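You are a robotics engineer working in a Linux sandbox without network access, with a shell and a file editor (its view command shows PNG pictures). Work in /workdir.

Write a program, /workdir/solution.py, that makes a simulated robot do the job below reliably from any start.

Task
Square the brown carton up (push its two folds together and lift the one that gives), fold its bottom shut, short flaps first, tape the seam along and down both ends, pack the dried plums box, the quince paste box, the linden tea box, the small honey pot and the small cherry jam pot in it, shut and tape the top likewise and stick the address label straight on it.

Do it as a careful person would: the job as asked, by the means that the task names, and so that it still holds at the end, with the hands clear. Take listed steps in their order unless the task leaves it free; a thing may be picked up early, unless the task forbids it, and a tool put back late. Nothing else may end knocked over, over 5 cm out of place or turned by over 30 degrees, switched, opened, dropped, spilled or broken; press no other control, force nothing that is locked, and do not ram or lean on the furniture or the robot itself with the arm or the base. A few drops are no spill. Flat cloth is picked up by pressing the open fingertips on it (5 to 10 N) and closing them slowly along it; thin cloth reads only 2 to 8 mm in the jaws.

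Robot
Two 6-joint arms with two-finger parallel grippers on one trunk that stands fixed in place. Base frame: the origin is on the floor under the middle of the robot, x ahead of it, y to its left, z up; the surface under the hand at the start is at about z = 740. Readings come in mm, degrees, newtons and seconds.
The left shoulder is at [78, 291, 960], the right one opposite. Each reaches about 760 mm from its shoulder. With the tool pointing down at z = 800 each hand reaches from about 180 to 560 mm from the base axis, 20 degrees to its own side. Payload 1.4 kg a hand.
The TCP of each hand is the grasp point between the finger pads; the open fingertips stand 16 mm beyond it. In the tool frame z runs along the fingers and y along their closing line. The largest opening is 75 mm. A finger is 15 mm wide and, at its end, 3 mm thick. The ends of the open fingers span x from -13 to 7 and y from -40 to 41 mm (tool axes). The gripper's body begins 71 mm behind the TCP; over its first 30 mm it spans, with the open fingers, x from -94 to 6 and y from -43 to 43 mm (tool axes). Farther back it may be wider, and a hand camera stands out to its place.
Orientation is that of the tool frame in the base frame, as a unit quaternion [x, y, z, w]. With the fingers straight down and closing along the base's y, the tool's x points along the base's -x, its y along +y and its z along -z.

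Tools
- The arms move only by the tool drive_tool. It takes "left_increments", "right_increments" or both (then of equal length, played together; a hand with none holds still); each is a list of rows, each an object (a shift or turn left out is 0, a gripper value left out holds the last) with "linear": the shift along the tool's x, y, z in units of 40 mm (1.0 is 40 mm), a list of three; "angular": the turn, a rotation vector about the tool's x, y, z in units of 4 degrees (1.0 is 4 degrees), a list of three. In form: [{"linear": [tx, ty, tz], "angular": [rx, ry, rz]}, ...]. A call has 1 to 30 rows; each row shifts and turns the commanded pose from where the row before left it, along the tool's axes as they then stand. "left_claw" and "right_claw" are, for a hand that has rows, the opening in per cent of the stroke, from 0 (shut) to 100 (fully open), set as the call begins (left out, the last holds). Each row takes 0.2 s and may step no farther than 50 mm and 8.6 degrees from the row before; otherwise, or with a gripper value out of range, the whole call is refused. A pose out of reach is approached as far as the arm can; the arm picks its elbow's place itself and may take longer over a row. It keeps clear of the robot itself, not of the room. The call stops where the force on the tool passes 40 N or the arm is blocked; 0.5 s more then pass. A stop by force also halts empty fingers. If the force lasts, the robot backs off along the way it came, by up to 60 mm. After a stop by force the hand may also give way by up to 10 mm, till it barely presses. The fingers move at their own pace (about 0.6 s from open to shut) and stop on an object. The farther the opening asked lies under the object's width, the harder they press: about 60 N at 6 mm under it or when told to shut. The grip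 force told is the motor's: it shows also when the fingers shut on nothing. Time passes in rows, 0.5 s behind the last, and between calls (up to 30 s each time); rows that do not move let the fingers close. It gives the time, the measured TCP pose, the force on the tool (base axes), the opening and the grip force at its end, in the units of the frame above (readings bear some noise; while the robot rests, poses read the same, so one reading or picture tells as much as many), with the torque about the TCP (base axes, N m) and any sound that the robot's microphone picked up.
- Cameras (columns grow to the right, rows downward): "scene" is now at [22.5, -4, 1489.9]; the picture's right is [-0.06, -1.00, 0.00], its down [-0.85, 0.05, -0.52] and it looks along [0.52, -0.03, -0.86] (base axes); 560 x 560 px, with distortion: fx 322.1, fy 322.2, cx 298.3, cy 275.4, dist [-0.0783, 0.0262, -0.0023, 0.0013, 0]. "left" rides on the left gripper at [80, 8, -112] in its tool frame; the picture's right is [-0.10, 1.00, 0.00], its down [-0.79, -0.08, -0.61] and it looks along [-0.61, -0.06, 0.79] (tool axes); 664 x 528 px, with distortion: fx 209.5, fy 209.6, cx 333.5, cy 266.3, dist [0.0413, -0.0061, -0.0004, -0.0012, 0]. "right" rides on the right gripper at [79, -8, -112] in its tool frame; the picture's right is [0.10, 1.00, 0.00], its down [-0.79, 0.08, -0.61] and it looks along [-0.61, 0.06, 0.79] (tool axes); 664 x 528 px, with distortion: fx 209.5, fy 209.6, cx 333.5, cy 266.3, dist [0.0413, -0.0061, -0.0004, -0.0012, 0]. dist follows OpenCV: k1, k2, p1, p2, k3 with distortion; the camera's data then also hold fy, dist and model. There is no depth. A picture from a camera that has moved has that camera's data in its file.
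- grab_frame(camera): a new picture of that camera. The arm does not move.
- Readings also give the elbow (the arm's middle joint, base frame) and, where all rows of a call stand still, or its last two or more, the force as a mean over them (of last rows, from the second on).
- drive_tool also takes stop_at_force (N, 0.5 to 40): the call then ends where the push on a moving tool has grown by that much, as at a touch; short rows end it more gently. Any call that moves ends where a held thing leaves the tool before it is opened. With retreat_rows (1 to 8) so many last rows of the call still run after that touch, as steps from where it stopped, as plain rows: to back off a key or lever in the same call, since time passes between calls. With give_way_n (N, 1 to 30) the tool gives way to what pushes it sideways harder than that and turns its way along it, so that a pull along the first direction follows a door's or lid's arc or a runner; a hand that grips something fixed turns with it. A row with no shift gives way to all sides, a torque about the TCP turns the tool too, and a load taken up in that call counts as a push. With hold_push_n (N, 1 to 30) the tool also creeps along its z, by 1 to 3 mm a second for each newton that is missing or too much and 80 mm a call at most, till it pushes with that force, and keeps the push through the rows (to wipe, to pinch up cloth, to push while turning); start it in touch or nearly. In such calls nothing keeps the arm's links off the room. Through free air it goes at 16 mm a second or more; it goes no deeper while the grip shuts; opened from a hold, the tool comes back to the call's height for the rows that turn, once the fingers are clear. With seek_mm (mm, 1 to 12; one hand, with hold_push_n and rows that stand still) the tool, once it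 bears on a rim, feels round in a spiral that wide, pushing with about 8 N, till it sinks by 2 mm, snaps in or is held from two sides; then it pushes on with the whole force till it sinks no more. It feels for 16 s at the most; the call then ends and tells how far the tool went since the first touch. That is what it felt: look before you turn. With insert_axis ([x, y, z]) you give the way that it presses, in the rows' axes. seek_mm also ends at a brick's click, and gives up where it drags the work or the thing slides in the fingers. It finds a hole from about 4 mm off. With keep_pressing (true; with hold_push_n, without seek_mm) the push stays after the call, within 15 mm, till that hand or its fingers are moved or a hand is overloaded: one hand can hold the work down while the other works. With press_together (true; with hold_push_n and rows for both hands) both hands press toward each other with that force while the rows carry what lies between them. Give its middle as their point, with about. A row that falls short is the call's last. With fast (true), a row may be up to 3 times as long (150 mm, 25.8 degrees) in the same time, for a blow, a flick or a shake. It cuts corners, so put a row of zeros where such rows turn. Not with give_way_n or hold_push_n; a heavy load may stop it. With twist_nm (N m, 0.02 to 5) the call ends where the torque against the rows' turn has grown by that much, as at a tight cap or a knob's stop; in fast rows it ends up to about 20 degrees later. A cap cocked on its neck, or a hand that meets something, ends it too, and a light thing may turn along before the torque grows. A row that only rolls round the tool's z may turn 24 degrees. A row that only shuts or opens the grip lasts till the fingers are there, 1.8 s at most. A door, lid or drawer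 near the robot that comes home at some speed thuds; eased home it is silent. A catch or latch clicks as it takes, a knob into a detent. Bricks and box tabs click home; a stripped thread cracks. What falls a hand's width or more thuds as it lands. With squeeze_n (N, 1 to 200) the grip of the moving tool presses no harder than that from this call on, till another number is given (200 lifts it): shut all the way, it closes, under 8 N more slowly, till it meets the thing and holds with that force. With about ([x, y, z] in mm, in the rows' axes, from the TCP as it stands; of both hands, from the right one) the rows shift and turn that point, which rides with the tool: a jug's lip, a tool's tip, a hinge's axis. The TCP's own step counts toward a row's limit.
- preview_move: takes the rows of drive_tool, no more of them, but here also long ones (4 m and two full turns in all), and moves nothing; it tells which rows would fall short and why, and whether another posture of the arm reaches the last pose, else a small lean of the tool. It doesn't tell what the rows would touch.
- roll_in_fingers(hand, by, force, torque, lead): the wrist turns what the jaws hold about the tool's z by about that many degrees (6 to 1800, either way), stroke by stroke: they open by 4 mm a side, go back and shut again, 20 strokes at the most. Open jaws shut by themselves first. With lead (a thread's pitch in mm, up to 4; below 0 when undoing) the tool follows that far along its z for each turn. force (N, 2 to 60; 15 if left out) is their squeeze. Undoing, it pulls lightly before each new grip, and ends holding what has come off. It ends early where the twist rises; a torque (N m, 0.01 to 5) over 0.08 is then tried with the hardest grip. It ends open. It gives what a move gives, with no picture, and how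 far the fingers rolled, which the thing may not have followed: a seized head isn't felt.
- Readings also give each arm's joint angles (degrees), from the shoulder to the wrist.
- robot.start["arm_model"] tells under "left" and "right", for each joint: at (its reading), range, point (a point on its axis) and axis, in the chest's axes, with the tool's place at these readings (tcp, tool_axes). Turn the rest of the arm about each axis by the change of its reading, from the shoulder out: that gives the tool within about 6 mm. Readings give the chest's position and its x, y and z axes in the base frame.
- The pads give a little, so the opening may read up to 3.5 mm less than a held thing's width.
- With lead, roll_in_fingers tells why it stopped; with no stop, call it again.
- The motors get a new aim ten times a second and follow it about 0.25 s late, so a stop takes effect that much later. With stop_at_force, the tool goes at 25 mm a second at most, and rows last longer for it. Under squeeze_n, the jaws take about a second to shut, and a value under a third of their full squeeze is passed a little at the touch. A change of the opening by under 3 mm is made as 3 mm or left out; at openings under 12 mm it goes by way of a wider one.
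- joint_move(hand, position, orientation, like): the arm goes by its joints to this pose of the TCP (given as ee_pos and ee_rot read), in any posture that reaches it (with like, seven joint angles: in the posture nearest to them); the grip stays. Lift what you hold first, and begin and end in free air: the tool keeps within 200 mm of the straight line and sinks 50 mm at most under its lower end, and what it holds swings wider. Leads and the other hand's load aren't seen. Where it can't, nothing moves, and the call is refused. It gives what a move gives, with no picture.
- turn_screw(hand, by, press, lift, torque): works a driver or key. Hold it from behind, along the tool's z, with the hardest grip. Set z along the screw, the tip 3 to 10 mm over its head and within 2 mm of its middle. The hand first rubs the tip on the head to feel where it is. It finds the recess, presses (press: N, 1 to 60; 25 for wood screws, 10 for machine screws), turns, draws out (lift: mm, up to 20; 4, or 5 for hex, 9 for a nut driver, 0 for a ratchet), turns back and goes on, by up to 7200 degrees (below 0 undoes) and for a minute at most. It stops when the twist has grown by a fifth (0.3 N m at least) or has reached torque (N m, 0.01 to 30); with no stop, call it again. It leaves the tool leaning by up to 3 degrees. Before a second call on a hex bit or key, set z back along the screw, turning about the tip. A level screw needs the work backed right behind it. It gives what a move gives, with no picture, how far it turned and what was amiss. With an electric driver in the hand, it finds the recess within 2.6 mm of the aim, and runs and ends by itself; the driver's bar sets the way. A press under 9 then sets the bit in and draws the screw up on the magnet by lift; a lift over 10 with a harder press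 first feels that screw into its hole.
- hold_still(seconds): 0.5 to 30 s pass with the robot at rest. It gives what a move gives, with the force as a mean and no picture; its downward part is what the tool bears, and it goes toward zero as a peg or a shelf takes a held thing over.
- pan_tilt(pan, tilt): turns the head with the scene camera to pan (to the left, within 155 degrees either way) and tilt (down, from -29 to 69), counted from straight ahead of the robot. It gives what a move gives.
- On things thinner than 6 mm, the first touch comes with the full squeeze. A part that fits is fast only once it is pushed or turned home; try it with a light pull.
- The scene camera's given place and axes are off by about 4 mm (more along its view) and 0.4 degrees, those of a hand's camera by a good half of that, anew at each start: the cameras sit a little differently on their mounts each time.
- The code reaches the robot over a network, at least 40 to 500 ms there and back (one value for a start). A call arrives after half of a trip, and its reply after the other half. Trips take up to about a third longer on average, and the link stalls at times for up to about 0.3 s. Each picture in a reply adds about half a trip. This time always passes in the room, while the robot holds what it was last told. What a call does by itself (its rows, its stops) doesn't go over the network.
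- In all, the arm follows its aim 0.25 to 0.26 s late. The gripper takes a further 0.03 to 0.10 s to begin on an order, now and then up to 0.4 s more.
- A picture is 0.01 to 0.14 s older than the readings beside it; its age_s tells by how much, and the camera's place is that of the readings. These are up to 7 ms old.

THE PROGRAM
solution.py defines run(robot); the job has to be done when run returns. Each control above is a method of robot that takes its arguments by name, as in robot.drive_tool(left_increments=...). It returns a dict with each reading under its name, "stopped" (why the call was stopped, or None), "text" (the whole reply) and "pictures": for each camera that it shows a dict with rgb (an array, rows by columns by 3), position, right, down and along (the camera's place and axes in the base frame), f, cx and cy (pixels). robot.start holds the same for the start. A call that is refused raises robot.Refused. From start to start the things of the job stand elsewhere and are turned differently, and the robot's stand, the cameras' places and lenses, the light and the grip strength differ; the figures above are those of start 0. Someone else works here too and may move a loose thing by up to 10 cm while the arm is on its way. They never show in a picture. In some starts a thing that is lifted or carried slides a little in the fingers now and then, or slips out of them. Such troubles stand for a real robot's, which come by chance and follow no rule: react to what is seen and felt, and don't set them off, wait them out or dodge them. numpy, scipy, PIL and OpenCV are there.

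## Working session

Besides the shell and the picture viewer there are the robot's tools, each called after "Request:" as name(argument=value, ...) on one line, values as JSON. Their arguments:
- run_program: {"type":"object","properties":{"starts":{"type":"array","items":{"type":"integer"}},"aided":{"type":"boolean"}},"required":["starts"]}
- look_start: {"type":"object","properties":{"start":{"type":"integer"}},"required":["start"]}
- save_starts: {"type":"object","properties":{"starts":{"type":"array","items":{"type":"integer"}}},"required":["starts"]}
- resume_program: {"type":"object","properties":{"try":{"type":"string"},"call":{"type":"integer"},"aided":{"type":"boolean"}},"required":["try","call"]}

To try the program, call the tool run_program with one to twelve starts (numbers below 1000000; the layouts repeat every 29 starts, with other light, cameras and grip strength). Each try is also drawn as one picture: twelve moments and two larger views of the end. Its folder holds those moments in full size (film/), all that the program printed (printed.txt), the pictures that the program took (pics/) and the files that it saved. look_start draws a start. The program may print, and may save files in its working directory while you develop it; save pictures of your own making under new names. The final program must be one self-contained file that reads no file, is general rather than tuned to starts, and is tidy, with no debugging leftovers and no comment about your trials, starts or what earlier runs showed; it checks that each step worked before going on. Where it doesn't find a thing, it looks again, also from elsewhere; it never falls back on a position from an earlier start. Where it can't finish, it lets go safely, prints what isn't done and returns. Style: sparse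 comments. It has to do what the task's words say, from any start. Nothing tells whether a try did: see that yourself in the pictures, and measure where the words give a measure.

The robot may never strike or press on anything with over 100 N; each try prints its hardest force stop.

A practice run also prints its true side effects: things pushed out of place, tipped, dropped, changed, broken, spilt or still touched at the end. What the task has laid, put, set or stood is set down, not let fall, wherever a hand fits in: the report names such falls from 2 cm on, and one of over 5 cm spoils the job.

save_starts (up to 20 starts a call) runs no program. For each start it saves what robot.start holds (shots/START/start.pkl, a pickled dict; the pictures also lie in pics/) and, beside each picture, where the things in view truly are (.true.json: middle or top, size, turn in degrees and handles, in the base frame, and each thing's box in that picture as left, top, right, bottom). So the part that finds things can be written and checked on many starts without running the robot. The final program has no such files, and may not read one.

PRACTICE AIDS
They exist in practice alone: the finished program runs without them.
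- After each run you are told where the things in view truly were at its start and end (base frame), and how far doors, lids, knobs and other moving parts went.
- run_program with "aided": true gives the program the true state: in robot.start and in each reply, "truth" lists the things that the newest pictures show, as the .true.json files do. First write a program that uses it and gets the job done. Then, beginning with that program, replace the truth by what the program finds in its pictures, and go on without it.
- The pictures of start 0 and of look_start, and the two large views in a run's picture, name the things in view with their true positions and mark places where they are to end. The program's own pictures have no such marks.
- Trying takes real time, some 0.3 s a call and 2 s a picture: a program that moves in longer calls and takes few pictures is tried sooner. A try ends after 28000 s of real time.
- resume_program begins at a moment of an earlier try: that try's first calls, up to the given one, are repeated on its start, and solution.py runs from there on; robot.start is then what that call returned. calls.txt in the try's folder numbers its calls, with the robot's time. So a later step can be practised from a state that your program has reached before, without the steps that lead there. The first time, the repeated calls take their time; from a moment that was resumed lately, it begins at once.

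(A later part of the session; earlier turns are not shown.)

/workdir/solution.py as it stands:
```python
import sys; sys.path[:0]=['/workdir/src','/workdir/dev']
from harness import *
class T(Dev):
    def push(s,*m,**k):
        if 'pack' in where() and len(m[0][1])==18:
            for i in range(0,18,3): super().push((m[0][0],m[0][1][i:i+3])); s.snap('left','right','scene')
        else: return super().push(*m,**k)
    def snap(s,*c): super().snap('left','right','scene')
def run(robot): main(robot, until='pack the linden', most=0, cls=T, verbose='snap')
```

```bash
cd /workdir; cat src/h_folding.py
```

```text
from g_hands import *


# ---------------------------------------------------------------- squaring, standing up and folding

HANGING = 68      # how steeply the carton hangs from a flap
CREASE_TIME = 10      # seconds that a crease is held so that it sets
STROKE = np.array([0, 30, 60, 90, 115, 135])
LONG_FOLD, LONG_REST = 76, 43


def stopping(base, angle, out=0., up=0.):
    """The left hand at the fold that stays on the table."""
    place = xyz(0, 113 + out, up + np.interp(angle, [60, 115], [-2, 0]))
    return base @ tip_at(place, turn(X, -np.interp(angle, [60, 120], [30, 58])) @ DOWN, Z * 15)


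def lifting(base, angle, out=0., up=0.):
    """The right hand at the fold that gives."""
    axes = turn(X, np.interp(angle, [30, 90], [6, -18])) @ turn(Y, -np.interp(angle, [10, 70], [0, 20])) @ DOWN
    place = xyz(0, -110 - out, 6 + up) + turn(X, -angle) @ -Y * 150
    return base @ tip_at(place, axes, xyz(0, 6, np.interp(angle, [2, 60], [3, 5])))


def overfolding(base, angle, out=0.):
    """The right hand on the short wall, pushing the carton past square so that it springs back to square."""
    place = np.array([0, -110, 2]) + turn(X, -angle) @ [0, -128, -2 - out]
    return base @ tip_at(place, turn(X, np.interp(angle, [90, 110, 150], [18, 35, 25])) @ turn(Y, -20) @ DOWN, Z * 15)


def squeezing(base, angle):
    """The right hand's force, along the diagonal so that the carton does not tip."""
    diagonal = 220 * Y - turn(X, -angle) @ -Y * 150
    size = np.interp(angle, [8, 17, 30, 45, 60, 90], [22, 15, 8.5, 5.5, 4.2, 3.2]) / np.linalg.norm(diagonal, axis=-1)
    return (diagonal * size[..., None] + xyz(0, 0, -np.interp(angle, [20, 60, 90], [0, 1.2, 6]))) @ base[:3, :3].T


def raising(base, goal, share):
    """The upper bottom flap's frame as the carton is swung up (share 0 to 1), set on an edge and tipped upright at goal (1 to 2)."""
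    tilt, bend = np.interp(share, [0, 1, 2], [0, HANGING, 90]), np.interp(share, [0, .35, 1, 2], [22, 11, 9, -10])
    start, end = spot(base), spot(goal) - [0, 0, 90]
    end[2] = start[2] + wrap(end[2] - start[2])
    edge = np.array([HALF[2] + FLAP, 0, -OUTSIDE[1]])
    end[:2] += level(end[2])[:2] * (-(turn(Y, HANGING) @ edge)[0] - OUTSIDE[1])
    x, y, yaw = np.moveaxis(start + np.multiply.outer(np.minimum(share, 1), end - start), -1, 0)
    tipping = (turn(Y, np.minimum(tilt, HANGING)) @ edge)[..., 0]
    lift = np.interp(share, [0, .3, .8, 1, 2], [0, 14, 14, -2, 0])
    return stand(x, y, yaw) @ frame(xyz(tipping, 0, lift), turn(Y, tilt)) @ frame([-HALF[2], 0, HALF[1]] - edge, turn(Y, bend))


def raising_pinches():
    along, slant, flip, hinge = ways((-20, 0, 20), range(-40, 41, 10), (0, 180), (26, 34, 42))
    return frame(xyz(-hinge, along, 0), turn(Z, slant) @ pointing(X, -Z) @ turn(Z, flip)), np.abs(slant) * .08 + np.abs(along) * .03 + hinge * .15


def bars(flap):
    """The hand's slanted edge laid across both short flaps."""
    sway, yaw = ways(range(-40, 41, 5), (-10, 0, 10))
    return tip_at([62, -16 * flap[1], 47], turn(Z, yaw) @ turn(X, sway) @ turn(Y, -52.5) @ DOWN @ turn(Z, 180), [-8, 0, 14])


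class Folder(Hands):
    def plan_squaring(self, base):
        angles = 2, 30, 60, 90
        left = [(stopping(base, *key), []) for key in ((2, 6, 40), (2,), (128,), (110, 12, 4), (110, 22, 45))]
        right = [(lifting(base, 2, 12, 40), [])] + [(lifting(base, a), []) for a in angles] + [(overfolding(base, a), []) for a in (90, 128)]
        room = min(self.pick(arm, stages, width=0)[0] for arm, stages in ((self.left, left), (self.right, right)))
        return min(room, self.plan_raising(base, base @ stand(-20, 0, 90, 0), [0, .5])[0] + 2) if room > 0 else room

    def lay_out(self):
        """Slides the flat carton to where both hands can work on it."""
        leeway = self.gauge(FLAT_FOOT, ['carton'], 70)
        for least in 8, 6, 4, 3, 3:
            flat = self.base @ inverse(LOWER_WALL)
            room = min(self.plan_squaring(self.base), leeway(spot(flat))[0] + 20) - 99 * (abs(spot(flat)[2]) > 20)
            if room >= least or self.opening > 8:
                return
            better, goal = self.site(leeway, *around([450, -70, 0], (150, 150, 12)), lambda pose: self.plan_squaring(pose @ LOWER_WALL))
            if better < room + 2:
                break
            enough(better, 'square the carton up')
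            pairs = [[(x, y, 0), (-x, -y, 0)] for x, y in ((0, 150), (85, 125), (-85, 125), (105, 70), (-105, 70), (105, 0))]
            self.base = self.drag([self.left, self.right], self.way(self.gauge(FLAT_FOOT, ['carton'], 110), flat, goal), TABLE + 9, pairs) @ LOWER_WALL
            self.see_tube()
        enough(room, 'square the carton up')

    def square_up(self):
        self.see_tube()
        if self.opening > 84:
            return True
        self.lay_out()
        base, start, left, right, down = self.base, self.opening, self.left, self.right, -Z * 4

        def both(angles, poses, forces, share=1.):
            self.push((left, stopping(base, angles), down - forces * [share, share, 0]), (right, poses, forces), most=30, rest=0)

        for arm, place, out in (left, stopping, 6), (right, lifting, 12):
            self.grip(arm, 0)
            self.come(arm, place(base, start, out, 40))
            self.slide(arm, place(base, start, out, 2), mm=8)
            self.settle(arm, times=2)
        self.push((left, [stopping(base, start, 6)] * 3, np.outer([.4, .7, 1], down)))
        closing = np.linspace(1, 0, 6)[1:]
        self.push((left, stopping(base, start, closing * 6), down), (right, lifting(base, start, closing * 12)))
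        angles = np.full(10, start)
        both(angles, lifting(base, angles), np.outer(np.linspace(.1, 1, 10), squeezing(base, start)))
        angles = np.r_[3:11, 11:31:1.5, 32:91:2]
        angles = angles[angles >= start]
        both(angles, lifting(base, angles), squeezing(base, angles))
        poses = line(right.goal, overfolding(base, 90), 5, 4)
        both(np.full(len(poses), 90), poses, np.tile(base[:3, 1] * 3.3, (len(poses), 1)))
        angles = np.arange(92, 129, 2)
        forces = (turn(X, -angles) @ xyz(0, np.interp(angles, [92, 128], [0, 2.5]), np.interp(angles, [90, 175], [3.3, 5.5]))[..., None])[..., 0]
        both(angles, overfolding(base, angles), forces @ base[:3, :3].T, .7)
        self.wait(CREASE_TIME)
        self.opening, angles = 92, np.arange(126, 79, -3)
        self.push((left, stopping(base, np.maximum(angles, 110), np.linspace(0, 12, len(angles)), 4)), (right, overfolding(base, angles, 3)))
        self.blocks['carton'] = tube(base, self.opening)
        self.push(*[(arm, line(arm.goal, frame(base[:3, 1] * out + Z * 40) @ arm.goal)) for arm, out in ((left, 10), (right, -30))])

    def plan_raising(self, base, goal, shares=(0, .35, .7, 1, 2)):
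        grips, cost = raising_pinches()
        stages = [(raising(base, goal, share) @ grips, []) for share in shares]
        lying = [(pose, half + [8, 0, 0]) for pose, half in tube(base, 90)]
        stages = [(back(stages[0][0], mm), lying) for mm in (75, 0)] + stages[1:] + [(back(stages[-1][0], 60), [])]
        options = [(*self.pick(arm, stages, cost, width=70), arm) for arm in (self.right, self.left)]
        room, way, arm = max(options, key=lambda option: option[0])
        return room, arm, grips[way]

    def stand_up(self):
        if self.box is not None:
            try:
                self.see_box()
                return True
            except Trouble:
                self.box = None
        self.see_tube()
        if self.opening < 78:
            return self.square_up() and False
        base = self.base @ frame(-Y * HALF[1] * 2 * np.cos(np.radians(self.opening)))
        room, goal = self.site(self.gauge(FOOT, ['carton'], 0), *around([400, -70, 98]), lambda pose: self.plan_raising(base, pose)[0])
        enough(room, 'stand the carton up')
        _, arm, grip = self.plan_raising(base, goal)
        first = raising(base, goal, 0) @ grip
        self.reach(arm, lifted(first, -1), 74, 75)
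        self.push((arm, line(arm.goal, first, 1)[:3]), **{arm.side + '_claw': 0})
        if not 1.2 < self.grip(arm, 0) < 7:
            raise Trouble('the fingers have missed the flap')
        self.push((arm, raising(base, goal, np.r_[np.linspace(0, 1, 20)[1:], np.linspace(1, 2, 12)]) @ grip))
        self.note(lifted(goal, ON_FLAPS - TABLE))
        self.release(arm, 60, 60)

    def plan_short(self, box):
        plans = []
        for arm, flap in zip(self.arms.values(), SHORT_FLAPS):
            keys = [(apply(flap_frame(box, flap, angle), [0, 4, 55] if angle else [0, 26, 70]),
                     [*panels(box, {**self.angles, **dict.fromkeys(SHORT_FLAPS, angle)}), screen(box[:3, 3], box[:3, 0])]) for angle in STROKE]
            plans.append(self.stroke(arm, keys))
            if plans[-1][0] < 0:
                break
        return min(room for room, _ in plans) + 3, [axes for _, axes in plans]

    def fold_short(self):
        """Both short flaps at once and well past flat, as they spring back."""
        self.see_box()
        if min(self.angles[flap] for flap in SHORT_FLAPS) > 55:
            return True
        axes, = self.ready(self.plan_short, [400, -50, 95])
        box, deepest = self.box, 135 if self.box[2, 3] == ON_FLAPS else 128

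        def both(angles, out, force):
            for arm, flap, own in zip(self.arms.values(), SHORT_FLAPS, axes):
                faces = flap_frame(box, flap, np.array(angles, float))
                places = (faces @ frame(xyz(0, 4 + out, 55)))[..., :3, 3]
                yield arm, tip_at(places, blend(own, STROKE, angles)), -faces[:, :3, 1] * np.reshape(force, (-1, 1))

        first = min(0, *self.angles.values())
        for arm, poses, _ in both([first], 30, 0):
            self.grip(arm, 0)
            self.come(arm, poses[0])
        self.push(*both([first] * 5, np.linspace(24, 0, 5), 0))
        angles = np.r_[first:deepest:3, [deepest] * 4]
        self.push(*both(angles, 0, np.interp(angles, [0, 45, deepest - 1, deepest], [.5, 2, 2, 5])))
        self.note(box, dict.fromkeys(SHORT_FLAPS, 78))
        self.push(*both(np.linspace(deepest, 50, 16), 5, 0))
        self.push(*[(arm, line(arm.goal, frame(Z * 50 + box[:3, 0] * SIGN[arm.side] * 30) @ arm.goal)) for arm in self.arms.values()])

    def plan_long(self, box, flap):
        """The left hand turns the flap by its end; while the other long flap is still up, the right holds the short ones down."""
        grips, angles = pinches(ends_only=True), {**self.angles, **dict.fromkeys(SHORT_FLAPS, 88)}
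        stages = [(back(flap_frame(box, flap, angle) @ grips, mm), panels(box, {**angles, flap: angle}))
                  for angle, mm in ((self.angles[flap], 50), (self.angles[flap], 0), (36, 0), (LONG_FOLD, 0), (LONG_REST, 50))]
        room, way = self.pick(self.left, stages, (grips[:, 2, 3] < 50) * 2., width=[36, 30, 3, 3, 30])
        if room < 0 or max(self.angles[other] for other in LONG_FLAPS) > 25:
            return room, grips[way], None
        holds, left = box @ bars(flap), self.balls_at(self.left, np.array([poses[way] for poses, _ in stages[1:3]]), width=3)
        near = [*panels(box, {**angles, flap: 30})[6:], *left]
        spare, hold = self.pick(self.right, [(holds, near), (lifted(holds, 45), near), (frame(Z * 100 - box[:3, 0] * 25) @ holds, near)], excuse=0, width=0)
        return min(room, spare + 2), grips[way], holds[hold]

    def fold_long(self, flap, wish):
        self.see_box()
        if self.angles[flap] > 25:
            return True
        grip, bar = self.ready(lambda box: self.plan_long(box, flap), wish)
        box, left, right, start = self.box, self.left, self.right, self.angles[flap]

        def turning(first, last):
            faces = flap_frame(box, flap, np.linspace(first, last, int((last - first) / 3) + 2)[1:])
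            poses, force = faces @ grip, -Z * 8
            torques = np.cross(faces[:, :3, 3] - poses[:, :3, 3], force) + faces[:, :3, 0] * 250
            self.push((left, poses, np.c_[np.tile(force, (len(poses), 1)), torques]))

        self.pinch(left, flap_frame(box, flap, start) @ grip, mm=50)
        if bar is not None:
            above, heights = frame(Z * 100 - box[:3, 0] * 25) @ bar, np.arange(40, -1, -4)
            self.grip(right, 0)
            self.come(right, above)
            self.slide(right, lifted(bar, 45))
            self.settle(right)
            self.push((right, lifted(bar, heights), np.outer(np.interp(heights, [0, 35], [5, 0]), -Z)))
        turning(start, 36)
        if bar is not None:
            self.slide(right, lifted(bar, 45), above)
            self.park(right)
        turning(36, LONG_FOLD)
        self.push((left, flap_frame(box, flap, np.linspace(LONG_FOLD, LONG_REST, 8)) @ grip))
        self.seen.update(dict.fromkeys(SHORT_FLAPS, 86))
        self.note(box, {**dict.fromkeys(SHORT_FLAPS, 86), flap: LONG_REST - 3})
        self.release(left, PINCH_WIDTH, 50)
```

```bash
cd /workdir; cat src/i_taping.py
```

```text
from h_folding import *


# ---------------------------------------------------------------- taping and turning over

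TAPING_GRASP = frame([25, 0, 27], turn(Y, -27) @ DOWN @ turn(Z, 180))
ROLLER, ROLLER_RADIUS, HUB = np.array([206., -33, 29]), 12, drum(100, 26, 36.5, 53, 54)
TOP_START = ROLLER_RADIUS * np.pi / 2      # distances along the roller's way, from the first edge
TOP_END = TOP_START + 2 * OUTSIDE[0]
LAST_WALL, TAIL = TOP_END + TOP_START, 47
CORNER_WIDTH, TURNING_HEIGHT = 62, TABLE + 198


def tape_way(distance):
    """The roller's axis and the way that it presses, in the carton's frame."""
    normal = turn(Y, np.interp(distance, [0, TOP_START, TOP_END, LAST_WALL], [0, 90, 90, 180])) @ X
    along = np.interp(distance, [TOP_START, TOP_END], [-OUTSIDE[0], OUTSIDE[0]])
    return xyz(along, 0, OUTSIDE[2] + np.minimum(distance, 0) - np.maximum(distance - LAST_WALL, 0)) - normal * ROLLER_RADIUS, normal


def gun_at(box, distance, tilt, out=0.):
    axis, normal = tape_way(distance)
    return box @ tip_at(axis - normal * np.expand_dims(out, -1), np.c_[-Z, -X, Y] @ turn(Z, -tilt), ROLLER)


def roofs():
    """The open fingers astride the seam."""
    along, lean, flip = ways((60, 48, 72), (28, 20, 34), (180, 0))
    return tip_at(xyz(along, 0, OUTSIDE[2]), turn(Y, lean) @ DOWN @ turn(Z, flip)), np.abs(along - 60) * .15 + (lean > 28) * 3 + (flip == 0) * 8


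def cornering(corner, way, share, out=0.):
    """The open fingers astride an upright edge; the hand dips toward the table before the carton is turned and after."""
    yaw, skew, flip, before, after = way
    inward = unit([-corner[0], -corner[1], 0])
    axes = turn(Z, yaw) @ pointing(inward, np.cross(Z, inward)) @ turn(Z, skew)
    middle = (OUTSIDE - np.abs(axes[..., 1]) * CORNER_WIDTH / 2) * [*corner, 0]
    return tip_at(middle, axes @ turn(Y, before * (1 - share) - after * share) @ turn(Z, flip), xyz(-1, 0, 14 + out))


def tumbling(box, goal, share, height):
    """The carton on its way to goal, turned over about a diagonal."""
    start, diagonal = spot(box), OUTSIDE * [1, -1, 0]
    step = spot(goal) - start - [0, 0, 2 * heading(diagonal)]
    step[2] = wrap(step[2], 180)
    return stand(*np.moveaxis(start + np.multiply.outer(share, step), -1, 0), height) @ frame(axes=turn(diagonal, 180 * np.asarray(share)))


class Taper(Folder):
    def __init__(self, robot):
        super().__init__(robot)
        self.taped = False

    def plan_taping(self, box):
        first, last = ways((5, 10, 15), (-62, -56, -68))
        keys = ((-TAIL, first, 24), (-TAIL, first, 0), (TOP_START / 2, first, 8), (125, first, 0), (190, (first + last) / 2, 0),
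                (TOP_END - 9, last, 0), (LAST_WALL, last, 4), (LAST_WALL + TAIL, last, 0), (LAST_WALL + TAIL, last, 28))
        poses, held = [gun_at(box, *key) @ TAPING_GRASP for key in keys], dict(thing=self.gun, grasp=TAPING_GRASP, width=22)
        room, way = self.pick(self.right, [(pose, solid(box)) for pose in poses], np.abs(first - 5) * .1 + np.abs(last + 62) * .4, **held)
        if room < 0:
            return room, None, None, None
        right = self.balls_at(self.right, np.array(poses)[:, way], **held)
        holds, cost = roofs()
        spare, roof = self.pick(self.left, [(lifted(box @ holds, 80), []), (box @ holds, [*solid(box), right[1], right[3]])], cost, width=75)
        axes = ATTITUDES[ATTITUDES[:, 2, 2] < -.45]
        rests = np.concatenate([tip_at(apply(box, [along, -52, OUTSIDE[2]]), axes) for along in (10, -40, 60)])
        more, rest = self.pick(self.left, [(lifted(rests, 25), []), (rests, [*solid(box), right[5], right[7]])], rests[:, 2, 2] * 4 + 4, width=0)
        return min(room, spare, more), (first[way], last[way]), box @ holds[roof], rests[rest]

    def inspect_gun(self):
        """Measures with the hand's camera how the gun sits in the fingers."""
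        def seat(values):
            return nudge(frame(TAPING_GRASP[:3, 3]), values) @ frame(-TAPING_GRASP[:3, 3])

        with self.right.as_if(load=np.zeros((0, 4))):
            view, gun = self.look('right'), self.right.pose @ inverse(TAPING_GRASP)
        fits = [fit([view], lambda v: moved(gun @ seat(v), HUB), [x, 0, 0, 0, pitch, 0], [6, 1.5, 3, 1.5, 6, 1.5], 'red', (24, 16, 10, 6, 4, 3), step=3)
                for x, pitch in ((0, 0), (12, 0), (0, 10), (0, -10))]
        values, share = next((found for found in fits if found[1] > .6), fits[0])
        if share > .6:
            self.right.hold(self.gun, inverse(seat(values)) @ TAPING_GRASP)
        if share <= .6 or (np.abs(values) > [18, 5, 10, 5, 10, 5]).any():
            raise Trouble('the tape gun has slipped in the fingers')

    def roller(self, box):
        return apply(inverse(box) @ self.right.pose @ inverse(self.right.grasp), ROLLER)

    def felt(self, box, distance, flex):
        """The carton's frame by where the pressed roller rests."""
        axis, normal = tape_way(distance)
        return box @ frame(normal * ((self.roller(box) - axis) @ normal - flex))

    def roll(self, box, distances, tilts, forces, outs=0., step=3):
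        """A few rows at a time, steering the roller back to its way."""
        arm, (distances, tilts, forces, outs) = self.right, np.broadcast_arrays(np.atleast_1d(distances), tilts, forces, outs)
        (axes, normals), poses = tape_way(distances), gun_at(box, distances, tilts, outs) @ arm.grasp
        ways = normals @ box[:3, :3].T
        loads = np.c_[ways, np.cross(apply(box, axes) - poses[:, :3, 3], ways)] * forces[:, None]
        for first in range(0, len(poses), step):
            last = min(first + step, len(poses)) - 1
            self.push((arm, poses[first:last + 1], loads[first:last + 1]), rest=0)
            arm.correct(apply(inverse(arm.grasp), ROLLER), ways[last] if forces[last] else None)
            if (self.roller(box) - axes[last]) @ normals[last] > 14:
                raise Trouble('the roller has left the carton')

    def round_edge(self, box, first, last, tilt):
        """Through the air, as a pressed roller would shoot over the edge."""
        self.roll(box, first, tilt, [1.5, 0], [0, 2], step=2)
        self.roll(box, np.linspace(first, last, 10)[1:], tilt, 0, [4, 6, 6, 6, 6, 6, 5, 4, 3])
        self.roll(box, last, tilt, [0, 0, 1, 2.5, 4], [3, 1, 0, 0, 0], step=1)

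    def lay_tape(self, tilts, roof, rest):
        """One strip up a wall, along the seam and down the other wall; whether each stretch was heard to run off unbroken."""
        def stretch(*way, **options):
            before = len(self.sounds)
            self.roll(box, *way, **options)
            heard.append('rip' in self.sounds[before:])

        box, left, right, (first, last), heard = self.box, self.left, self.right, tilts, []
        self.grip(left, 75)
        self.come(left, lifted(roof, 80))
        heights = np.arange(75, -1, -5)
        self.push((left, lifted(roof, heights), np.outer(np.interp(heights, [0, 45, 55], [20, 6, 0]), -Z)))
        if gap(roof, left.pose)[2] > 12:
            raise Trouble('the flaps do not go down')
        self.blocks['carton'] = solid(box)
        self.come(right, gun_at(box, -TAIL, first, 24) @ right.grasp)
        self.inspect_gun()
        self.slide(right, gun_at(box, -TAIL, first, 14) @ right.grasp, mm=6)
        self.settle(right)
        self.roll(box, -TAIL, first, [0, 0, 0, 1, 2.5, 4, 4, 4], [9, 4, 0, 0, 0, 0, 0, 0], step=2)
        box, self.sounds = self.felt(box, -TAIL, 3), []
        stretch(np.linspace(3 - TAIL, -10, 12), first, 4)
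        self.round_edge(box, -10, TOP_START + 11, first)
        stretch(np.arange(TOP_START + 16, 125, 5), first, 6, step=4)
        self.lean_on(left, 16, 0)
        self.slide(left, lifted(left.goal, 40))
        self.park(left)
        distances = np.linspace(125, TOP_END - 9, 24)
        stretch(distances, np.interp(distances, [130, TOP_END - 9], tilts), 6, step=4)
        self.roll(box, TOP_END - 9, last, [3, 1], step=2)
        box = self.felt(box, TOP_END - 9, 1)
        self.grip(left, 0)
        self.come(left, lifted(rest, 25))
        self.slide(left, rest, mm=5)
        self.lean_on(left, 0, 12)
        self.round_edge(box, TOP_END - 9, LAST_WALL + 15, last)
        stretch(np.linspace(LAST_WALL + 18, LAST_WALL + TAIL, 10), last, 4, step=2)
        whole = all(heard) and 'snap' not in self.sounds
        self.roll(box, LAST_WALL + TAIL, last, [3, 2, 1, 0], step=2)
        self.roll(box, LAST_WALL + TAIL, last, 0, np.arange(4, 30, 5))
        self.lean_on(left, 12, 0)
        self.slide(left, lifted(rest, 40))
        self.park(left)
        return whole

    def tape_up(self, wish):
        self.see_box()
        self.sealed = min(self.angles[flap] for flap in LONG_FLAPS) > 80
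        if self.sealed and self.taped:
            return True
        plan = self.ready(self.plan_taping, wish)
        self.see(self.gun)
        park = self.gun.pose
        self.take_up(self.gun, self.choose_grasp(self.gun, TAPING_GRASP[None]))
        self.gun.set_aside = park
        self.inspect_gun()
        self.taped = self.lay_tape(*plan)
        self.seen.update(dict.fromkeys(SHORT_FLAPS, 90))
        self.note(self.box, dict.fromkeys(FLAPS, 90))
        self.put_down(self.right, park)

    def plan_turning(self, box, goal):
        turns = ways((-20, -10, 0, 10, 20), (-20, -10, 0, 10, 20), (0, 180), (0, 10, 20, 30, 40), (10, 20, 30, 40))
        cost = np.abs(turns[:2]).sum(0) * .15 + turns[3:].sum(0) * .03
        keys = [(0, ON_FLAPS, 45), (0, ON_FLAPS, 0), *[(share, TURNING_HEIGHT, 0) for share in np.linspace(0, 1, 7)], (1, ON_BOTTOM, 0), (1, ON_BOTTOM, 45)]
        room, picked = ROOMY, []
        for arm, corner in (self.left, (1, -1)), (self.right, (-1, 1)):
            stages = [(pose @ cornering(corner, turns, share, out), moved(pose, [cuboid(-OUTSIDE - Z * FLAP, OUTSIDE)]))
                      for share, height, out in keys for pose in [tumbling(box, goal, share, height)]]
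            spare, way = self.pick(arm, stages, cost, excuse=24, width=CORNER_WIDTH)
            room = min(room, spare)
            picked.append((arm, corner, turns[:, way]))
            if room < 0:
                break
        return room, picked

    def plan_turn_over(self, box):
        leeway, wish = self.gauge(FOOT, ['carton'], 10), [420, 0, spot(box)[2] - 62]
        return self.site(leeway, *around(wish, (90, 90, 24)), lambda goal: self.plan_turning(box, goal)[0], tries=6)

    def turn_over(self):
        """Between the open fingers of both hands, which hold two opposite edges."""
        self.see_box()
        if not self.sealed:
            return True
        goal, = self.ready(self.plan_turn_over, [440, 0, 130])
        box, (_, picked) = self.box, self.plan_turning(self.box, goal)

        def both(shares, heights, outs, forces):
            shares, heights, outs, forces = np.broadcast_arrays(np.atleast_1d(shares), heights, outs, forces)
            poses = tumbling(box, goal, shares, heights)
            self.push(*[(arm, poses @ cornering(corner, way, shares, outs), poses[:, :3, :3] @ unit(OUTSIDE * [*corner, 0]) * -forces[:, None])
                        for arm, corner, way in picked], regardless=True)

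        for arm, corner, way in picked:
            self.grip(arm, CORNER_WIDTH)
            self.come(arm, box @ cornering(corner, way, 0, 45))
        both(0, ON_FLAPS, np.linspace(38, 0, 7), 0)
        both(0, ON_FLAPS, 0, np.linspace(0, 7, 5)[1:])
        both(0, np.linspace(ON_FLAPS, TURNING_HEIGHT, 9)[1:], 0, 7)
        both(np.linspace(0, 1, 31)[1:], TURNING_HEIGHT, 0, 7)
        both(1, np.linspace(TURNING_HEIGHT, ON_BOTTOM - 3, 16)[1:], 0, 7)
        self.sealed, self.taped, self.seen = False, False, dict.fromkeys(FLAPS, 0.)
        self.note(lifted(goal, ON_BOTTOM - TABLE), self.seen)
        both(1, ON_BOTTOM, 0, np.linspace(7, 0, 5)[1:])
        both(1, ON_BOTTOM, np.linspace(5, 45, 6), 0)
```

```bash
cd /workdir; cat src/j_job.py; cat dev/harness.py
```

```text
from i_taping import *


# ---------------------------------------------------------------- the job

LANE = {'left': 310, 'right': 370}      # things keep so far from the middle, out of the carton's way
# in the carton: the fingertips' x and y, what the thing rests on, the hand's lean to the side, how far the thing reaches past the tips
SLOTS = {'dried plums box': (-28, -36, 0, -20, 22), 'linden tea box': (-28, 24, 0, 5, 20), 'honey pot': (30, -33, 0, -20, 0),
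         'cherry jam pot': (30, 24, 0, 5, 0), 'quince paste box': (-26, 20, 43, 2, -20)}
PACKING_LEAN, PACKING_DEPTH, FLOOR = 12, 14, 7 - OUTSIDE[2]
LABEL_HALF, LABEL_FREE = 57, 97
DABS = xyz([12, 0, -11, -22, -33, -43, -50, -50, -50, 22, 32, 42, 50, 50, 50], [0, 24, -24, 0, 24, -24, -26, 0, 26, -24, 24, 0, 26, 0, -26], 0)


def packing_grasps(thing):
    grasp = tip_at([-SLOTS[thing.name][4], 0, thing.size[2] - PACKING_DEPTH], turn(Y, -PACKING_LEAN) @ DOWN)
    return frame(axes=turn(Z, np.arange(0, 360, 15 if thing.round else 180))) @ grasp


def lowering(box, thing, lean, sway, share):
    """The tool on its way from above the flaps (share 0) down to the thing's slot (1)."""
    x, y, bed, side, _ = SLOTS[thing.name]
    below = thing.size[2] - PACKING_DEPTH
    bottom = FLOOR + bed + 1 + below * np.cos(np.radians(side)) + thing.size[1] / 2 * np.sin(np.radians(abs(side)))
    top, entry = HALF[2] + FLAP + below + 24, max(40, bottom + 25)
    place = [np.interp(share, [0, .6, .85, 1], values) for values in ([x * .6, x, x, x], [y * .3, y * .7, y, y], [top, entry, bottom + 18, bottom])]
    late = np.minimum(share / .6, 1)
    return box @ tip_at(xyz(*place), turn(X, sway + (side - sway) * late) @ turn(Z, 180 * (x < 0)) @ turn(Y, (lean - PACKING_LEAN) * late - lean) @ DOWN)


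def laying(site, height, out=0):
    """The label's frame at the fingertips. Its far end meets the carton first and stays there while the hand comes down."""
    reach = np.sqrt(LABEL_FREE ** 2 - np.minimum(height, 66) ** 2) if not out else LABEL_FREE + out
    return site @ frame(xyz(LABEL_HALF - reach, 0, height), turn(Y, 32))


class Job(Taper):
    def __init__(self, robot):
        super().__init__(robot)
        self.gun_home, self.gun_grasp, self.packed, self.labelled = None, None, set(), None

    def reserve_gun_park(self):
        gun, places = self.gun, ways(range(200, 640, 15), range(-640, -300, 15), range(-180, 180, 10)).T
        self.gun_home, self.gun_grasp = gun.pose, self.choose_grasp(gun, *grasps(gun))
        corners = np.vstack([apply(pose, HULL * half) for pose, half in gun.body])
        inmost = (stand(*places.T)[:, 1] @ np.c_[corners, np.ones(len(corners))].T).max(1)
        pots = [thing for thing in self.goods if thing.round]
        middles = (stand(*places.T) @ np.r_[gun.middle, 1])[:, :2]
        crowding = sum(np.linalg.norm(middles - thing.pose[:2, 3], axis=1) < 150 for thing in pots)
        cost = np.clip(inmost + LANE['right'] + 10, 0, None) * 2 + crowding * 15
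        gun.set_aside = self.free_site(gun, places, cost, [self.gun_grasp, TAPING_GRASP], [thing.name for thing in pots] + ['carton'])
        self.reserved = moved(gun.set_aside, [(pose, half + 18) for pose, half in gun.body])
        return True

    def set_aside(self, thing):
        """Moves one of the goods out of the way, or nearer, if need be."""
        self.see(thing)
        arm, here = self.arm_for(thing), spot(thing.pose)
        side, lane = SIGN[arm.side], LANE[arm.side]
        if thing.set_aside is not None and np.linalg.norm(gap(thing.set_aside, thing.pose)[:2]) < 25:
            return True
        clear = self.gauge(thing.body, list(self.blocks), 99, self.reserved)(here)[0] > 0
        if clear and side * here[1] > lane - 20 and self.plan_taking(thing, thing.pose, packing_grasps(thing))[0] > 7:
            return True
        if self.plan_taking(thing, thing.pose, grasps(thing)[0])[0] < 2:
            return self.coax(thing)
        grasp = self.choose_grasp(thing, *grasps(thing))
        places = ways(range(200, 640, 15), np.arange(200, 660, 15) * side, range(0, 360, 30)).T
        cost = np.clip(lane + 30 - side * places[:, 1], 0, None) * 2 + np.linalg.norm(places[:, :2] - here[:2], axis=1) * .1
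        cost += np.clip(np.linalg.norm(places[:, :2] - arm.points[0, :2], axis=1) - 440, 0, None)
        thing.set_aside = self.free_site(thing, places, cost, [grasp, packing_grasps(thing)])
        self.take_up(thing, grasp)
        self.put_down(arm, thing.set_aside)

    def move_gun(self, goal):
        self.see(self.gun)
        if (np.abs(gap(self.gun.pose, goal)[[0, 1, 5]]) < [20, 20, 10]).all():
            self.reserved = []
            return True
        self.take_up(self.gun, self.gun_grasp)
        self.put_down(self.right, goal)

    def plan_packing(self, box, thing):
        lean, sway = ways((12, 20, 28, 36), (0, -10, -20, -30))
        stages = [(lowering(box, thing, lean, sway, share), panels(box, self.angles)) for share in (0, .2, .4, .6, 1)]
        room, way = self.pick(self.arm_for(thing), stages, lean * .1 + np.abs(sway - SLOTS[thing.name][3]) * .1, width=thing.size[1] + 4)
        return room + 3, lean[way], sway[way]

    def pack(self, thing):
        self.see_box()
        if thing.name in self.packed:
            if self.find(self.look(), thing) is None:
                return True
            self.packed.remove(thing.name)
        arm = self.arm_for(thing)
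        lean, sway = self.ready(lambda box: self.plan_packing(box, thing), [390, 0, 90])
        self.see(thing)
        grips = packing_grasps(thing)
        if self.plan_taking(thing, thing.pose, grips)[0] < 2:
            thing.set_aside = None
            return self.set_aside(thing) and False
        self.take_up(thing, self.choose_grasp(thing, grips))
        path = lowering(self.box, thing, lean, sway, np.linspace(0, 1, 21))
        self.come(arm, path[0])
        self.check_held(arm)
        self.push((arm, path[:18]))
        self.settle(arm, times=2)
        self.push((arm, path[18:]))
        self.packed.add(thing.name)
        self.grip(arm, arm.width + 9, squeeze_n=200)
        arm.hold(None)
        self.slide(arm, back(path[-1], 18), *path[12::-2])

    def plan_label(self, box, pinch):
        """Along the seam, on the far flap if there is room."""
        sites = box @ frame(xyz(0, [-33, 33], OUTSIDE[2]), turn(Z, 180))
        poses = np.array([laying(sites, height, out) @ pinch for height, out in ((100, 0), (66, 0), (6, 0), (10, 30), (46, 60))])
        room, side = self.pick(self.left, [(pose, solid(box)) for pose in poses], np.array([0, 14]), excuse=20, width=10)
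        if room < 0:
            return room, None, None
        room, site, poses = min(room, (ROOMY, 5)[side]), sites[side], poses[:, side]
        (axes, cost), left = pressing((0, 12, 24, 36)), list(self.balls_at(self.left, poses[2:], width=10))
        stages = [(tip_at(apply(site, DABS[0] + Z * 30), axes), left[:1]), (tip_at(apply(site, DABS[0]), axes), left + solid(box))]
        spare, way = self.pick(self.right, stages + [(tip_at(point, axes), solid(box)) for point in apply(site, DABS[[6, 8, 12, 14]])], cost)
        return min(room, spare), site, axes[way]

    def take_label(self):
        """By the edge that overhangs the feeder. Gives the plan for laying it."""
        label, left = self.label, self.left
        self.see(label)
        dip, slant, flip = ways((25, 33, 41), (0, -15, 15, -30, 30), (0, 180))
        pinches = tip_at(np.zeros(3), turn(Z, slant) @ pointing(X, Z) @ turn(Z, flip))
        grips = frame(xyz(13 - LABEL_HALF - 7 * np.abs(np.sin(np.radians(slant))), 0, 75), turn(Y, dip)) @ pinches
        lifting = frame([[-5, 0, 20], [-10, 0, 50], [-20, 0, 110]])
        stages = [(label.pose @ shift @ grips, moved(label.pose, label.body[:1])) for shift in (frame(-X * 35), np.eye(4), *lifting[1:])]
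        room, way = self.pick(left, stages, (dip - 25) * .3 + np.abs(slant) * .15, [label.name], excuse=20, width=24)
        enough(room, 'take the label')
        self.reserved = moved(self.gun_home, [(pose, half + 25) for pose, half in self.gun.body])
        plan = self.ready(lambda box: self.plan_label(box, pinches[way]), [450, -60, 120], (150, 180, 48))
        self.see(label)
        pose = label.pose
        self.grip(left, 24)
        self.come(left, pose @ frame(-X * 35) @ grips[way])
        self.confirm(left, label)
        self.slide(left, pose @ frame(-X * 20) @ grips[way], pose @ grips[way], mm=5)
        self.settle(left)
        self.grip(left, 0)
        self.slide(left, *pose @ lifting @ grips[way], mm=4)
        return pinches[way], *plan

    def inspect_label(self, pinch):
        """The tool's pose on the label, which may have slid in the fingers."""
        def model(values):
            near = held @ stand(*values[:3], 0) @ frame(axes=turn(X, values[3]) @ turn(Y, values[4] * .5))
            far = near @ frame(X * 50, turn(Y, values[4] * .8))
            return [block(part @ frame(X * 25), [50, 76, .4]) for part in (near, far)]

        held = self.left.pose @ inverse(pinch)
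        outlooks = self.outlooks(self.right, apply(held, X * 50), 200, 320, (10, 10, 0))
        if not len(outlooks):
            return pinch
        eyes = apply(inverse(held), (self.right.forward(outlooks) @ self.right.lens)[:, :3, 3]) - X * 50
        self.travel(self.right, outlooks[(eyes @ [.3, 0, 1] / np.linalg.norm(eyes, axis=1)).argmax()])
        view = self.look('right')
        fits = [fit([view], model, [0, 0, yaw, 0, 12], [6, 6, 8, 2, 4], 'white', (16, 10, 6, 4, 3), step=4) for yaw in (0, 12, -12)]
        values, share = max(fits, key=lambda found: found[1])
        if share < .3:
            raise Trouble('the label is not in the hand')
        return inverse(stand(*values[:3], 0)) @ pinch if share > .6 and (np.abs(values[:3]) > [6, 5, 2]).any() else pinch

    def stick_label(self):
        left, right = self.left, self.right
        self.see_box()
        if self.labelled is not None:
            return self.check_label()
        pinch, site, axes = self.take_label()
        left.load = np.array([[x, 0, 70, 32.] for x in (-16, 14)])
        self.come(left, laying(site, 100) @ pinch)
        pinch = self.inspect_label(pinch)
        left.hold(None)
        self.slide(left, *laying(site, np.arange(100, 65, -6)) @ pinch)
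        self.settle(left)
        self.labelled = inverse(self.box) @ site
        self.push((left, laying(site, np.arange(62, 5, -4)) @ pinch))
        dabs = tip_at(apply(site, DABS), axes)
        self.grip(right, 0)
        self.come(right, lifted(dabs[0], 30))
        self.slide(right, dabs[0], mm=4)
        self.lean_on(right, 0, 8)
        self.grip(left, 10)
        self.slide(left, laying(site, 10, 30) @ pinch, mm=3)
        self.slide(left, laying(site, 46, 60) @ pinch)
        self.park(left)
        self.lean_on(right, 8, 0)
        for dab in dabs[1:]:
            way = route([right.goal, lifted(right.goal, 16), lifted(dab, 16)], 8) + list(lifted(dab, [12, 8, 4, 0, 0, 0, 0, 0, 0]))
            self.push((right, way, np.outer(np.r_[np.zeros(len(way) - 5), 4, 7, 7, 3, 0], -Z)), rest=0)
        self.slide(right, lifted(dabs[-1], 35))

    def check_label(self):
        site = self.box @ self.labelled
        values, share = fit([self.look()], lambda v: [block(site @ stand(*v, 0), [114, 76, .4])], np.zeros(3), [12, 12, 8], 'white', (10, 6, 4, 3, 2), step=4)
        if share < .5 or abs(values[2]) > 5:
            raise Trouble('the label does not lie straight on the carton')
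        return True

    def let_go(self):
        """Puts down what is held and gets both hands clear."""
        for arm in self.arms.values():
            with suppress(Trouble, self.robot.Refused):
                self.drive({arm: [arm.aim]}, {arm: [np.zeros(6)]})
                if arm.thing:
                    self.slide(arm, lifted(arm.goal, 30))
            with suppress(Trouble, self.robot.Refused):
                if arm.thing is self.gun:
                    self.put_down(arm, self.gun.set_aside)
                elif arm.thing:
                    places = ways(range(200, 640, 15), np.arange(100, 660, 15) * SIGN[arm.side], range(0, 360, 30)).T
                    self.put_down(arm, self.free_site(arm.thing, places, np.abs(np.abs(places[:, 1]) - 400), [arm.grasp]))
                elif np.abs(arm.aim - PARKED).max() > 3:
                    self.release(arm, min(75, arm.width + 25) if arm.width > arm.asked + 1.2 else arm.asked, 50)
        with suppress(Trouble, self.robot.Refused):
            self.park()

    def attempt(self, step, *details):
        """Each step first looks whether it is done, so it is repeated till it says so."""
        reason = 'it does not come out right'
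        for _ in range(7):
            try:
                if step(*details):
                    return
            except (Trouble, self.robot.Refused) as trouble:
                reason = trouble
                self.let_go()
        raise Trouble(reason)

    def steps(self):
        def closing(end):
            yield 'fold the short flaps of the ' + end, self.fold_short
            yield 'fold a long flap of the ' + end, self.fold_long, (0, 1), [470, -115, 98]
            yield 'fold the other long flap of the ' + end, self.fold_long, (0, -1), [490, -135, 132]
            yield 'tape the ' + end, self.tape_up, [490, -135, 132]

        yield 'find the things', self.survey
        yield 'find a place for the tape gun', self.reserve_gun_park
        for thing in sorted(self.goods, key=lambda thing: thing.pose[0, 3]):
            yield 'move the %s out of the way' % thing.name, self.set_aside, thing
        yield 'move the tape gun out of the way', self.move_gun, self.gun.set_aside
        yield 'square the carton up', self.square_up
        yield 'stand the carton up', self.stand_up
        yield from closing('bottom')
        yield 'turn the carton over', self.turn_over
        for thing in self.goods:
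            yield 'pack the ' + thing.name, self.pack, thing
        yield from closing('top')
        yield 'stick the label on', self.stick_label
        yield 'put the tape gun back', self.move_gun, self.gun_home


def run(robot):
    job = Job(robot)
    for name, *step in job.steps():
        try:
            job.attempt(*step)
        except Trouble as trouble:
            print('Not done: %s, and what follows (%s).' % (name, trouble))
            return
    print('Done.')
"""sim harness: solution.py = `from harness import *` + `def run(robot): main(robot, until=...)`.
log.txt (log), marks.pkl (checkpoints: resume at the call named by 'MARK'), cases.pkl (perception cases), world.pkl"""
import warnings; warnings.simplefilter("ignore")
import sys,pickle,glob,traceback,time,os,copy; sys.path[:0]=['/workdir/src','/workdir/dev']
from spy import *
from j_job import *
from old import truth_box
from ds import thing_truth,thing_err
np.set_printoptions(precision=1,suppress=True,linewidth=190)
def append(name,x):
    with open(name,'ab') as f: pickle.dump(x,f)
def items(name):
    with open(name,'rb') as f:
        while True:
            try: yield pickle.load(f)
            except EOFError: return
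def describe(R): z=R[:3,2]; return '(lean %.0f to %.0f, x to %.0f/%.0f)'%(np.degrees(np.arccos(-z[2])),heading(z),heading(R[:3,0]),np.degrees(np.arcsin(R[2,0])))
def where(): return '<'.join('%s:%d'%(f.name,f.lineno) for f in traceback.extract_stack()[::-1] if '/src/' in f.filename and 'motion' not in f.filename)[:110]
def state(j): return pickle.dumps({k:v for k,v in vars(j).items() if k not in('robot','reply','scene','shots','now')})
class Dev(Job):
    shots=None; now={}
    def say(s,*a): log('%5d %5.0f'%(s.robot.n,s.robot.time),*a)
    def look(s,c='scene'):
        n=s.robot.n; v=super().look(c)
        if s.robot.n>n:
            g=s.robot.last; s.now={t['name']:t for t in g.get('truth') or []}
            s.shot=(c,pack_picture(g['pictures'][c]),{h:(a.read_q,a.read_pose,a.width) for h,a in s.arms.items()},s.now,s.robot.n)
        if s.shots is not None: s.shots.append(s.shot)
        return v
    def case(s,kind,call,*args):
        if s.shots is not None: return call()
        shot=vars(s).pop('shot',None); before=state(s); s.shot=shot; s.shots=[]
        try: return call()
        finally: append('cases.pkl',(kind,args,before,s.shots)); s.shots=None
    def true_box(s,tag='',camera=None):
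        if camera: s.look(camera)
        fl=' '.join('%s%s=%.0f'%(n.split()[2][0],n.split()[3][0],t['now']) for n,t in sorted(s.now.items()) if n.endswith(('flap','wall')) and 'now' in t)
        if s.box is not None and s.now.get('brown carton inside'):
            t=s.now['brown carton inside']; return s.say('   truth',tag,t['top'][:2],'%.0f'%(t['yaw']%180),fl)
        try: B,a,U,an=truth_box(s.now)
        except Exception: return s.say('   truth',tag,fl)
        if U is None: s.say('   truth',tag,'tube %.0f'%a,B[:3,3],'x',B[:3,0]*100,'z',B[:3,2]*100)
        else: s.say('   truth',tag,spot(U),'z %.1f skew %.0f'%(U[2,3],a-90),[an.get(f) for f in FLAPS])
    def see_box(s):
        want=spot(s.box),[round(s.angles[f]) for f in FLAPS]
        s.case('box',super().see_box); s.say('  box',spot(s.box),[round(s.angles[f]) for f in FLAPS],'expected',*want); s.true_box()
    def see_tube(s):
        want=spot(s.base); s.case('tube',super().see_tube); s.say('  tube',spot(s.base),'%.0f'%s.opening,'expected',want)
        w=s.now.get('brown carton')
        if w: s.say('   truth base',w['centre'],'%.1f'%wrap(w['yaw']+90,180),[t['now'] for n,t in s.now.items() if n.endswith('wall')])
    def see(s,*things):
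        s.case('see',lambda:Job.see(s,*things),[t.name for t in things])
        for t in things: s.say('  see',t.name,spot(t.pose),'err',thing_err(s.now,t))
    def confirm(s,arm,t):
        before=spot(t.pose); s.case('confirm',lambda:Job.confirm(s,arm,t),arm.side,t.name); s.say('  confirm',t.name,'moved',spot(t.pose)-before,'err',thing_err(s.now,t))
    def grip(s,arm,mm,**k):
        w=super().grip(arm,mm,**k)
        if mm==0 and w>.05: s.say('  grip',arm.side,w)
        return w
    verbose=False
    def drive(s,paths,leads=None,**k):
        try: return super().drive(paths,leads,**k)
        finally:
            w=where()
            for a in paths:
                e=gap(a.goal,a.pose); drift=np.linalg.norm(gap(a.sent,a.read_pose)[:3])
                if s.verbose in(True,'snap') or np.linalg.norm(e[:3])>14 and k.get('rest')!=0: s.say('     ',a.side[0],w[:48],a.pose[:3,3].round(),'err',e.round(),'lag %.0f'%drift)
            if s.verbose=='snap' and 'settle' not in [f.name for f in traceback.extract_stack()] and k.get('rest')!=0: s.snap()
    def snap(s,*cams):
        for c in cams or ['scene']: g=s.robot.grab_frame(camera=c); s.now={t['name']:t for t in g.get('truth') or []}
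        s.true_box('snap')
    def put_down(s,arm,pose): s.say('  put',arm.thing.name,spot(pose)); super().put_down(arm,pose)
    def carry(s,p): s.say('  carry',p[0],p[-1]); super().carry(p)
    def drag(s,h,p,*a,**k): r=super().drag(h,p,*a,**k); s.say('  drag',p[0],spot(r)); return r
    def inspect_gun(s):
        try: super().inspect_gun()
        finally: s.say('  gun in hand',gap(np.eye(4),TAPING_GRASP@inverse(s.right.grasp)),'roller',apply(TAPING_GRASP@inverse(s.right.grasp),ROLLER)-ROLLER)
    def inspect_label(s,p):
        import j_job; F=j_job.fit; out=[]
        def spy(*a,**k): out.append(F(*a,**k)); return out[-1]
        j_job.fit=spy
        try: return s.case('label',lambda:Job.inspect_label(s,p),p)
        finally: j_job.fit=F; t=s.now.get('address label'); s.say('  label in hand',[(v.round(1),round(h,2)) for v,h in out],'truth',t and (t['centre'],t['yaw']),'held',spot(s.left.pose@inverse(p)))
    def check_label(s):
        t=s.now.get('address label'); s.say('  label truth in box',t and (apply(inverse(s.box),t['centre']),wrap(t['yaw']+90-spot(s.box)[2],180),t.get('tilt')),'planned',s.labelled[:2,3]); return s.case('stuck',super().check_label)
    def felt(s,box,*a): r=super().felt(box,*a); s.say('  felt',apply(inverse(box),r[:3,3])); return r
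    trace=None
    def take(s,r):
        n=len(s.sounds); super().take(r)
        if s.trace is not None: s.trace.append('(%.0f,%.0f,%.0f)'%tuple(s.roller(s.box))+''.join(x[0].upper() for x in s.sounds[n:]))
        return r
    def roll(s,box,d,*a,**k):
        s.trace=[]
        try: super().roll(box,d,*a,**k)
        finally: s.say('    ',*s.trace); s.trace=None
    def lay_tape(s,*a): r=super().lay_tape(*a); s.say('  tape',a[0],r,len(s.sounds),'snap' in s.sounds); return r
    def ready(s,plan,*a):
        r=super().ready(plan,*a); s.say('  ready room %.0f'%plan(s.box)[0]); return r
    def let_go(s):
        e=sys.exc_info()
        if e[1]: s.say('TROUBLE',repr(e[1])[:200],'<'.join('%s:%d'%(f.name,f.lineno) for f in traceback.extract_tb(e[2])[::-1] if '/src/' in f.filename)); s.troubles+=1
        s.snap('left','right','scene')
        if s.troubles>s.most: raise StopIteration
        super().let_go()
    def survey(s):
        r=s.case('survey',super().survey); s.say('offsets',s.left.offset,s.right.offset)
        st=copy.deepcopy({k:v for k,v in s.robot.start.items() if k!='truth'})
        for c in st['pictures'].values(): c.pop('rgb')
        pickle.dump((st,s.table,s.leaflet,s.base@inverse(LOWER_WALL),{t.name:t.pose for t in(s.gun,s.label,*s.goods)}),open('world.pkl','wb')); return r
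def resumed(robot):
    r=robot.start
    for f in sorted(glob.glob('/workdir/runs/*/marks.pkl'))[::-1]:
        for t,pos,n,index,blob in items(f):
            if abs(t-r['time'])<.06 and np.allclose(pos,[*r['left_ee_pos'],*r['right_ee_pos']],atol=.3): log('resumed',f,n); return n,index,pickle.loads(blob)
    raise RuntimeError('no mark')
def main(robot,until=None,most=3,cls=None,seconds=5000,after=None,verbose=False):
    t0=time.time(); spy=Spy(robot); cls=cls or Dev; first=0
    if robot.start['time']>0:
        spy.n,first,saved=resumed(robot); spy.start=pickle.load(open('/workdir/shots/12/start.pkl','rb')); j=cls(spy)
        for t,new in zip([saved['gun'],saved['label'],*saved['goods']],all_things()):
            vars(t).update({k:v for k,v in vars(new).items() if k not in vars(t) or k in('marks','body','second','tint','sign','close')})
        for h in SIDES: vars(saved['arms'][h]).update({k:v for k,v in vars(j.arms[h]).items() if k not in vars(saved['arms'][h])})
        vars(j).update(saved); j.take(robot.start)
    else: j=cls(spy)
    j.troubles,j.most,j.verbose=0,most,verbose; name=''
    def marked(index,name,step):
        def call(*a):
            if spy.time>seconds: raise StopIteration
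            j.wait(.5); shot=vars(j).pop('shot',None); r=j.reply
            append('marks.pkl',(r['time'],[*r['left_ee_pos'],*r['right_ee_pos']],spy.n,index,state(j))); j.say('MARK',index,name)
            return step(*a)
        return call
    gone=[t for t in j.goods if t.pose is None and first]
    for t in gone: t.pose=np.eye(4)
    try:
        for index,(name,step,*details) in enumerate(j.steps()):
            if index<first: continue
            while gone: gone.pop().pose=None
            if until and name.startswith(until): break
            j.attempt(marked(index,name,step),*details)
        else: name='ALL DONE'
        if after: after(j)
    except StopIteration: name='GAVE UP at '+name
    except Trouble as e: name='FAILED %s: %s'%(name,e)
    except Exception: log(traceback.format_exc()); name='CRASH in '+name
    j.say('END',name); print('%s; troubles %d; sim %.0f s, real %.0f s'%(name,j.troubles,spy.time,time.time()-t0))
```

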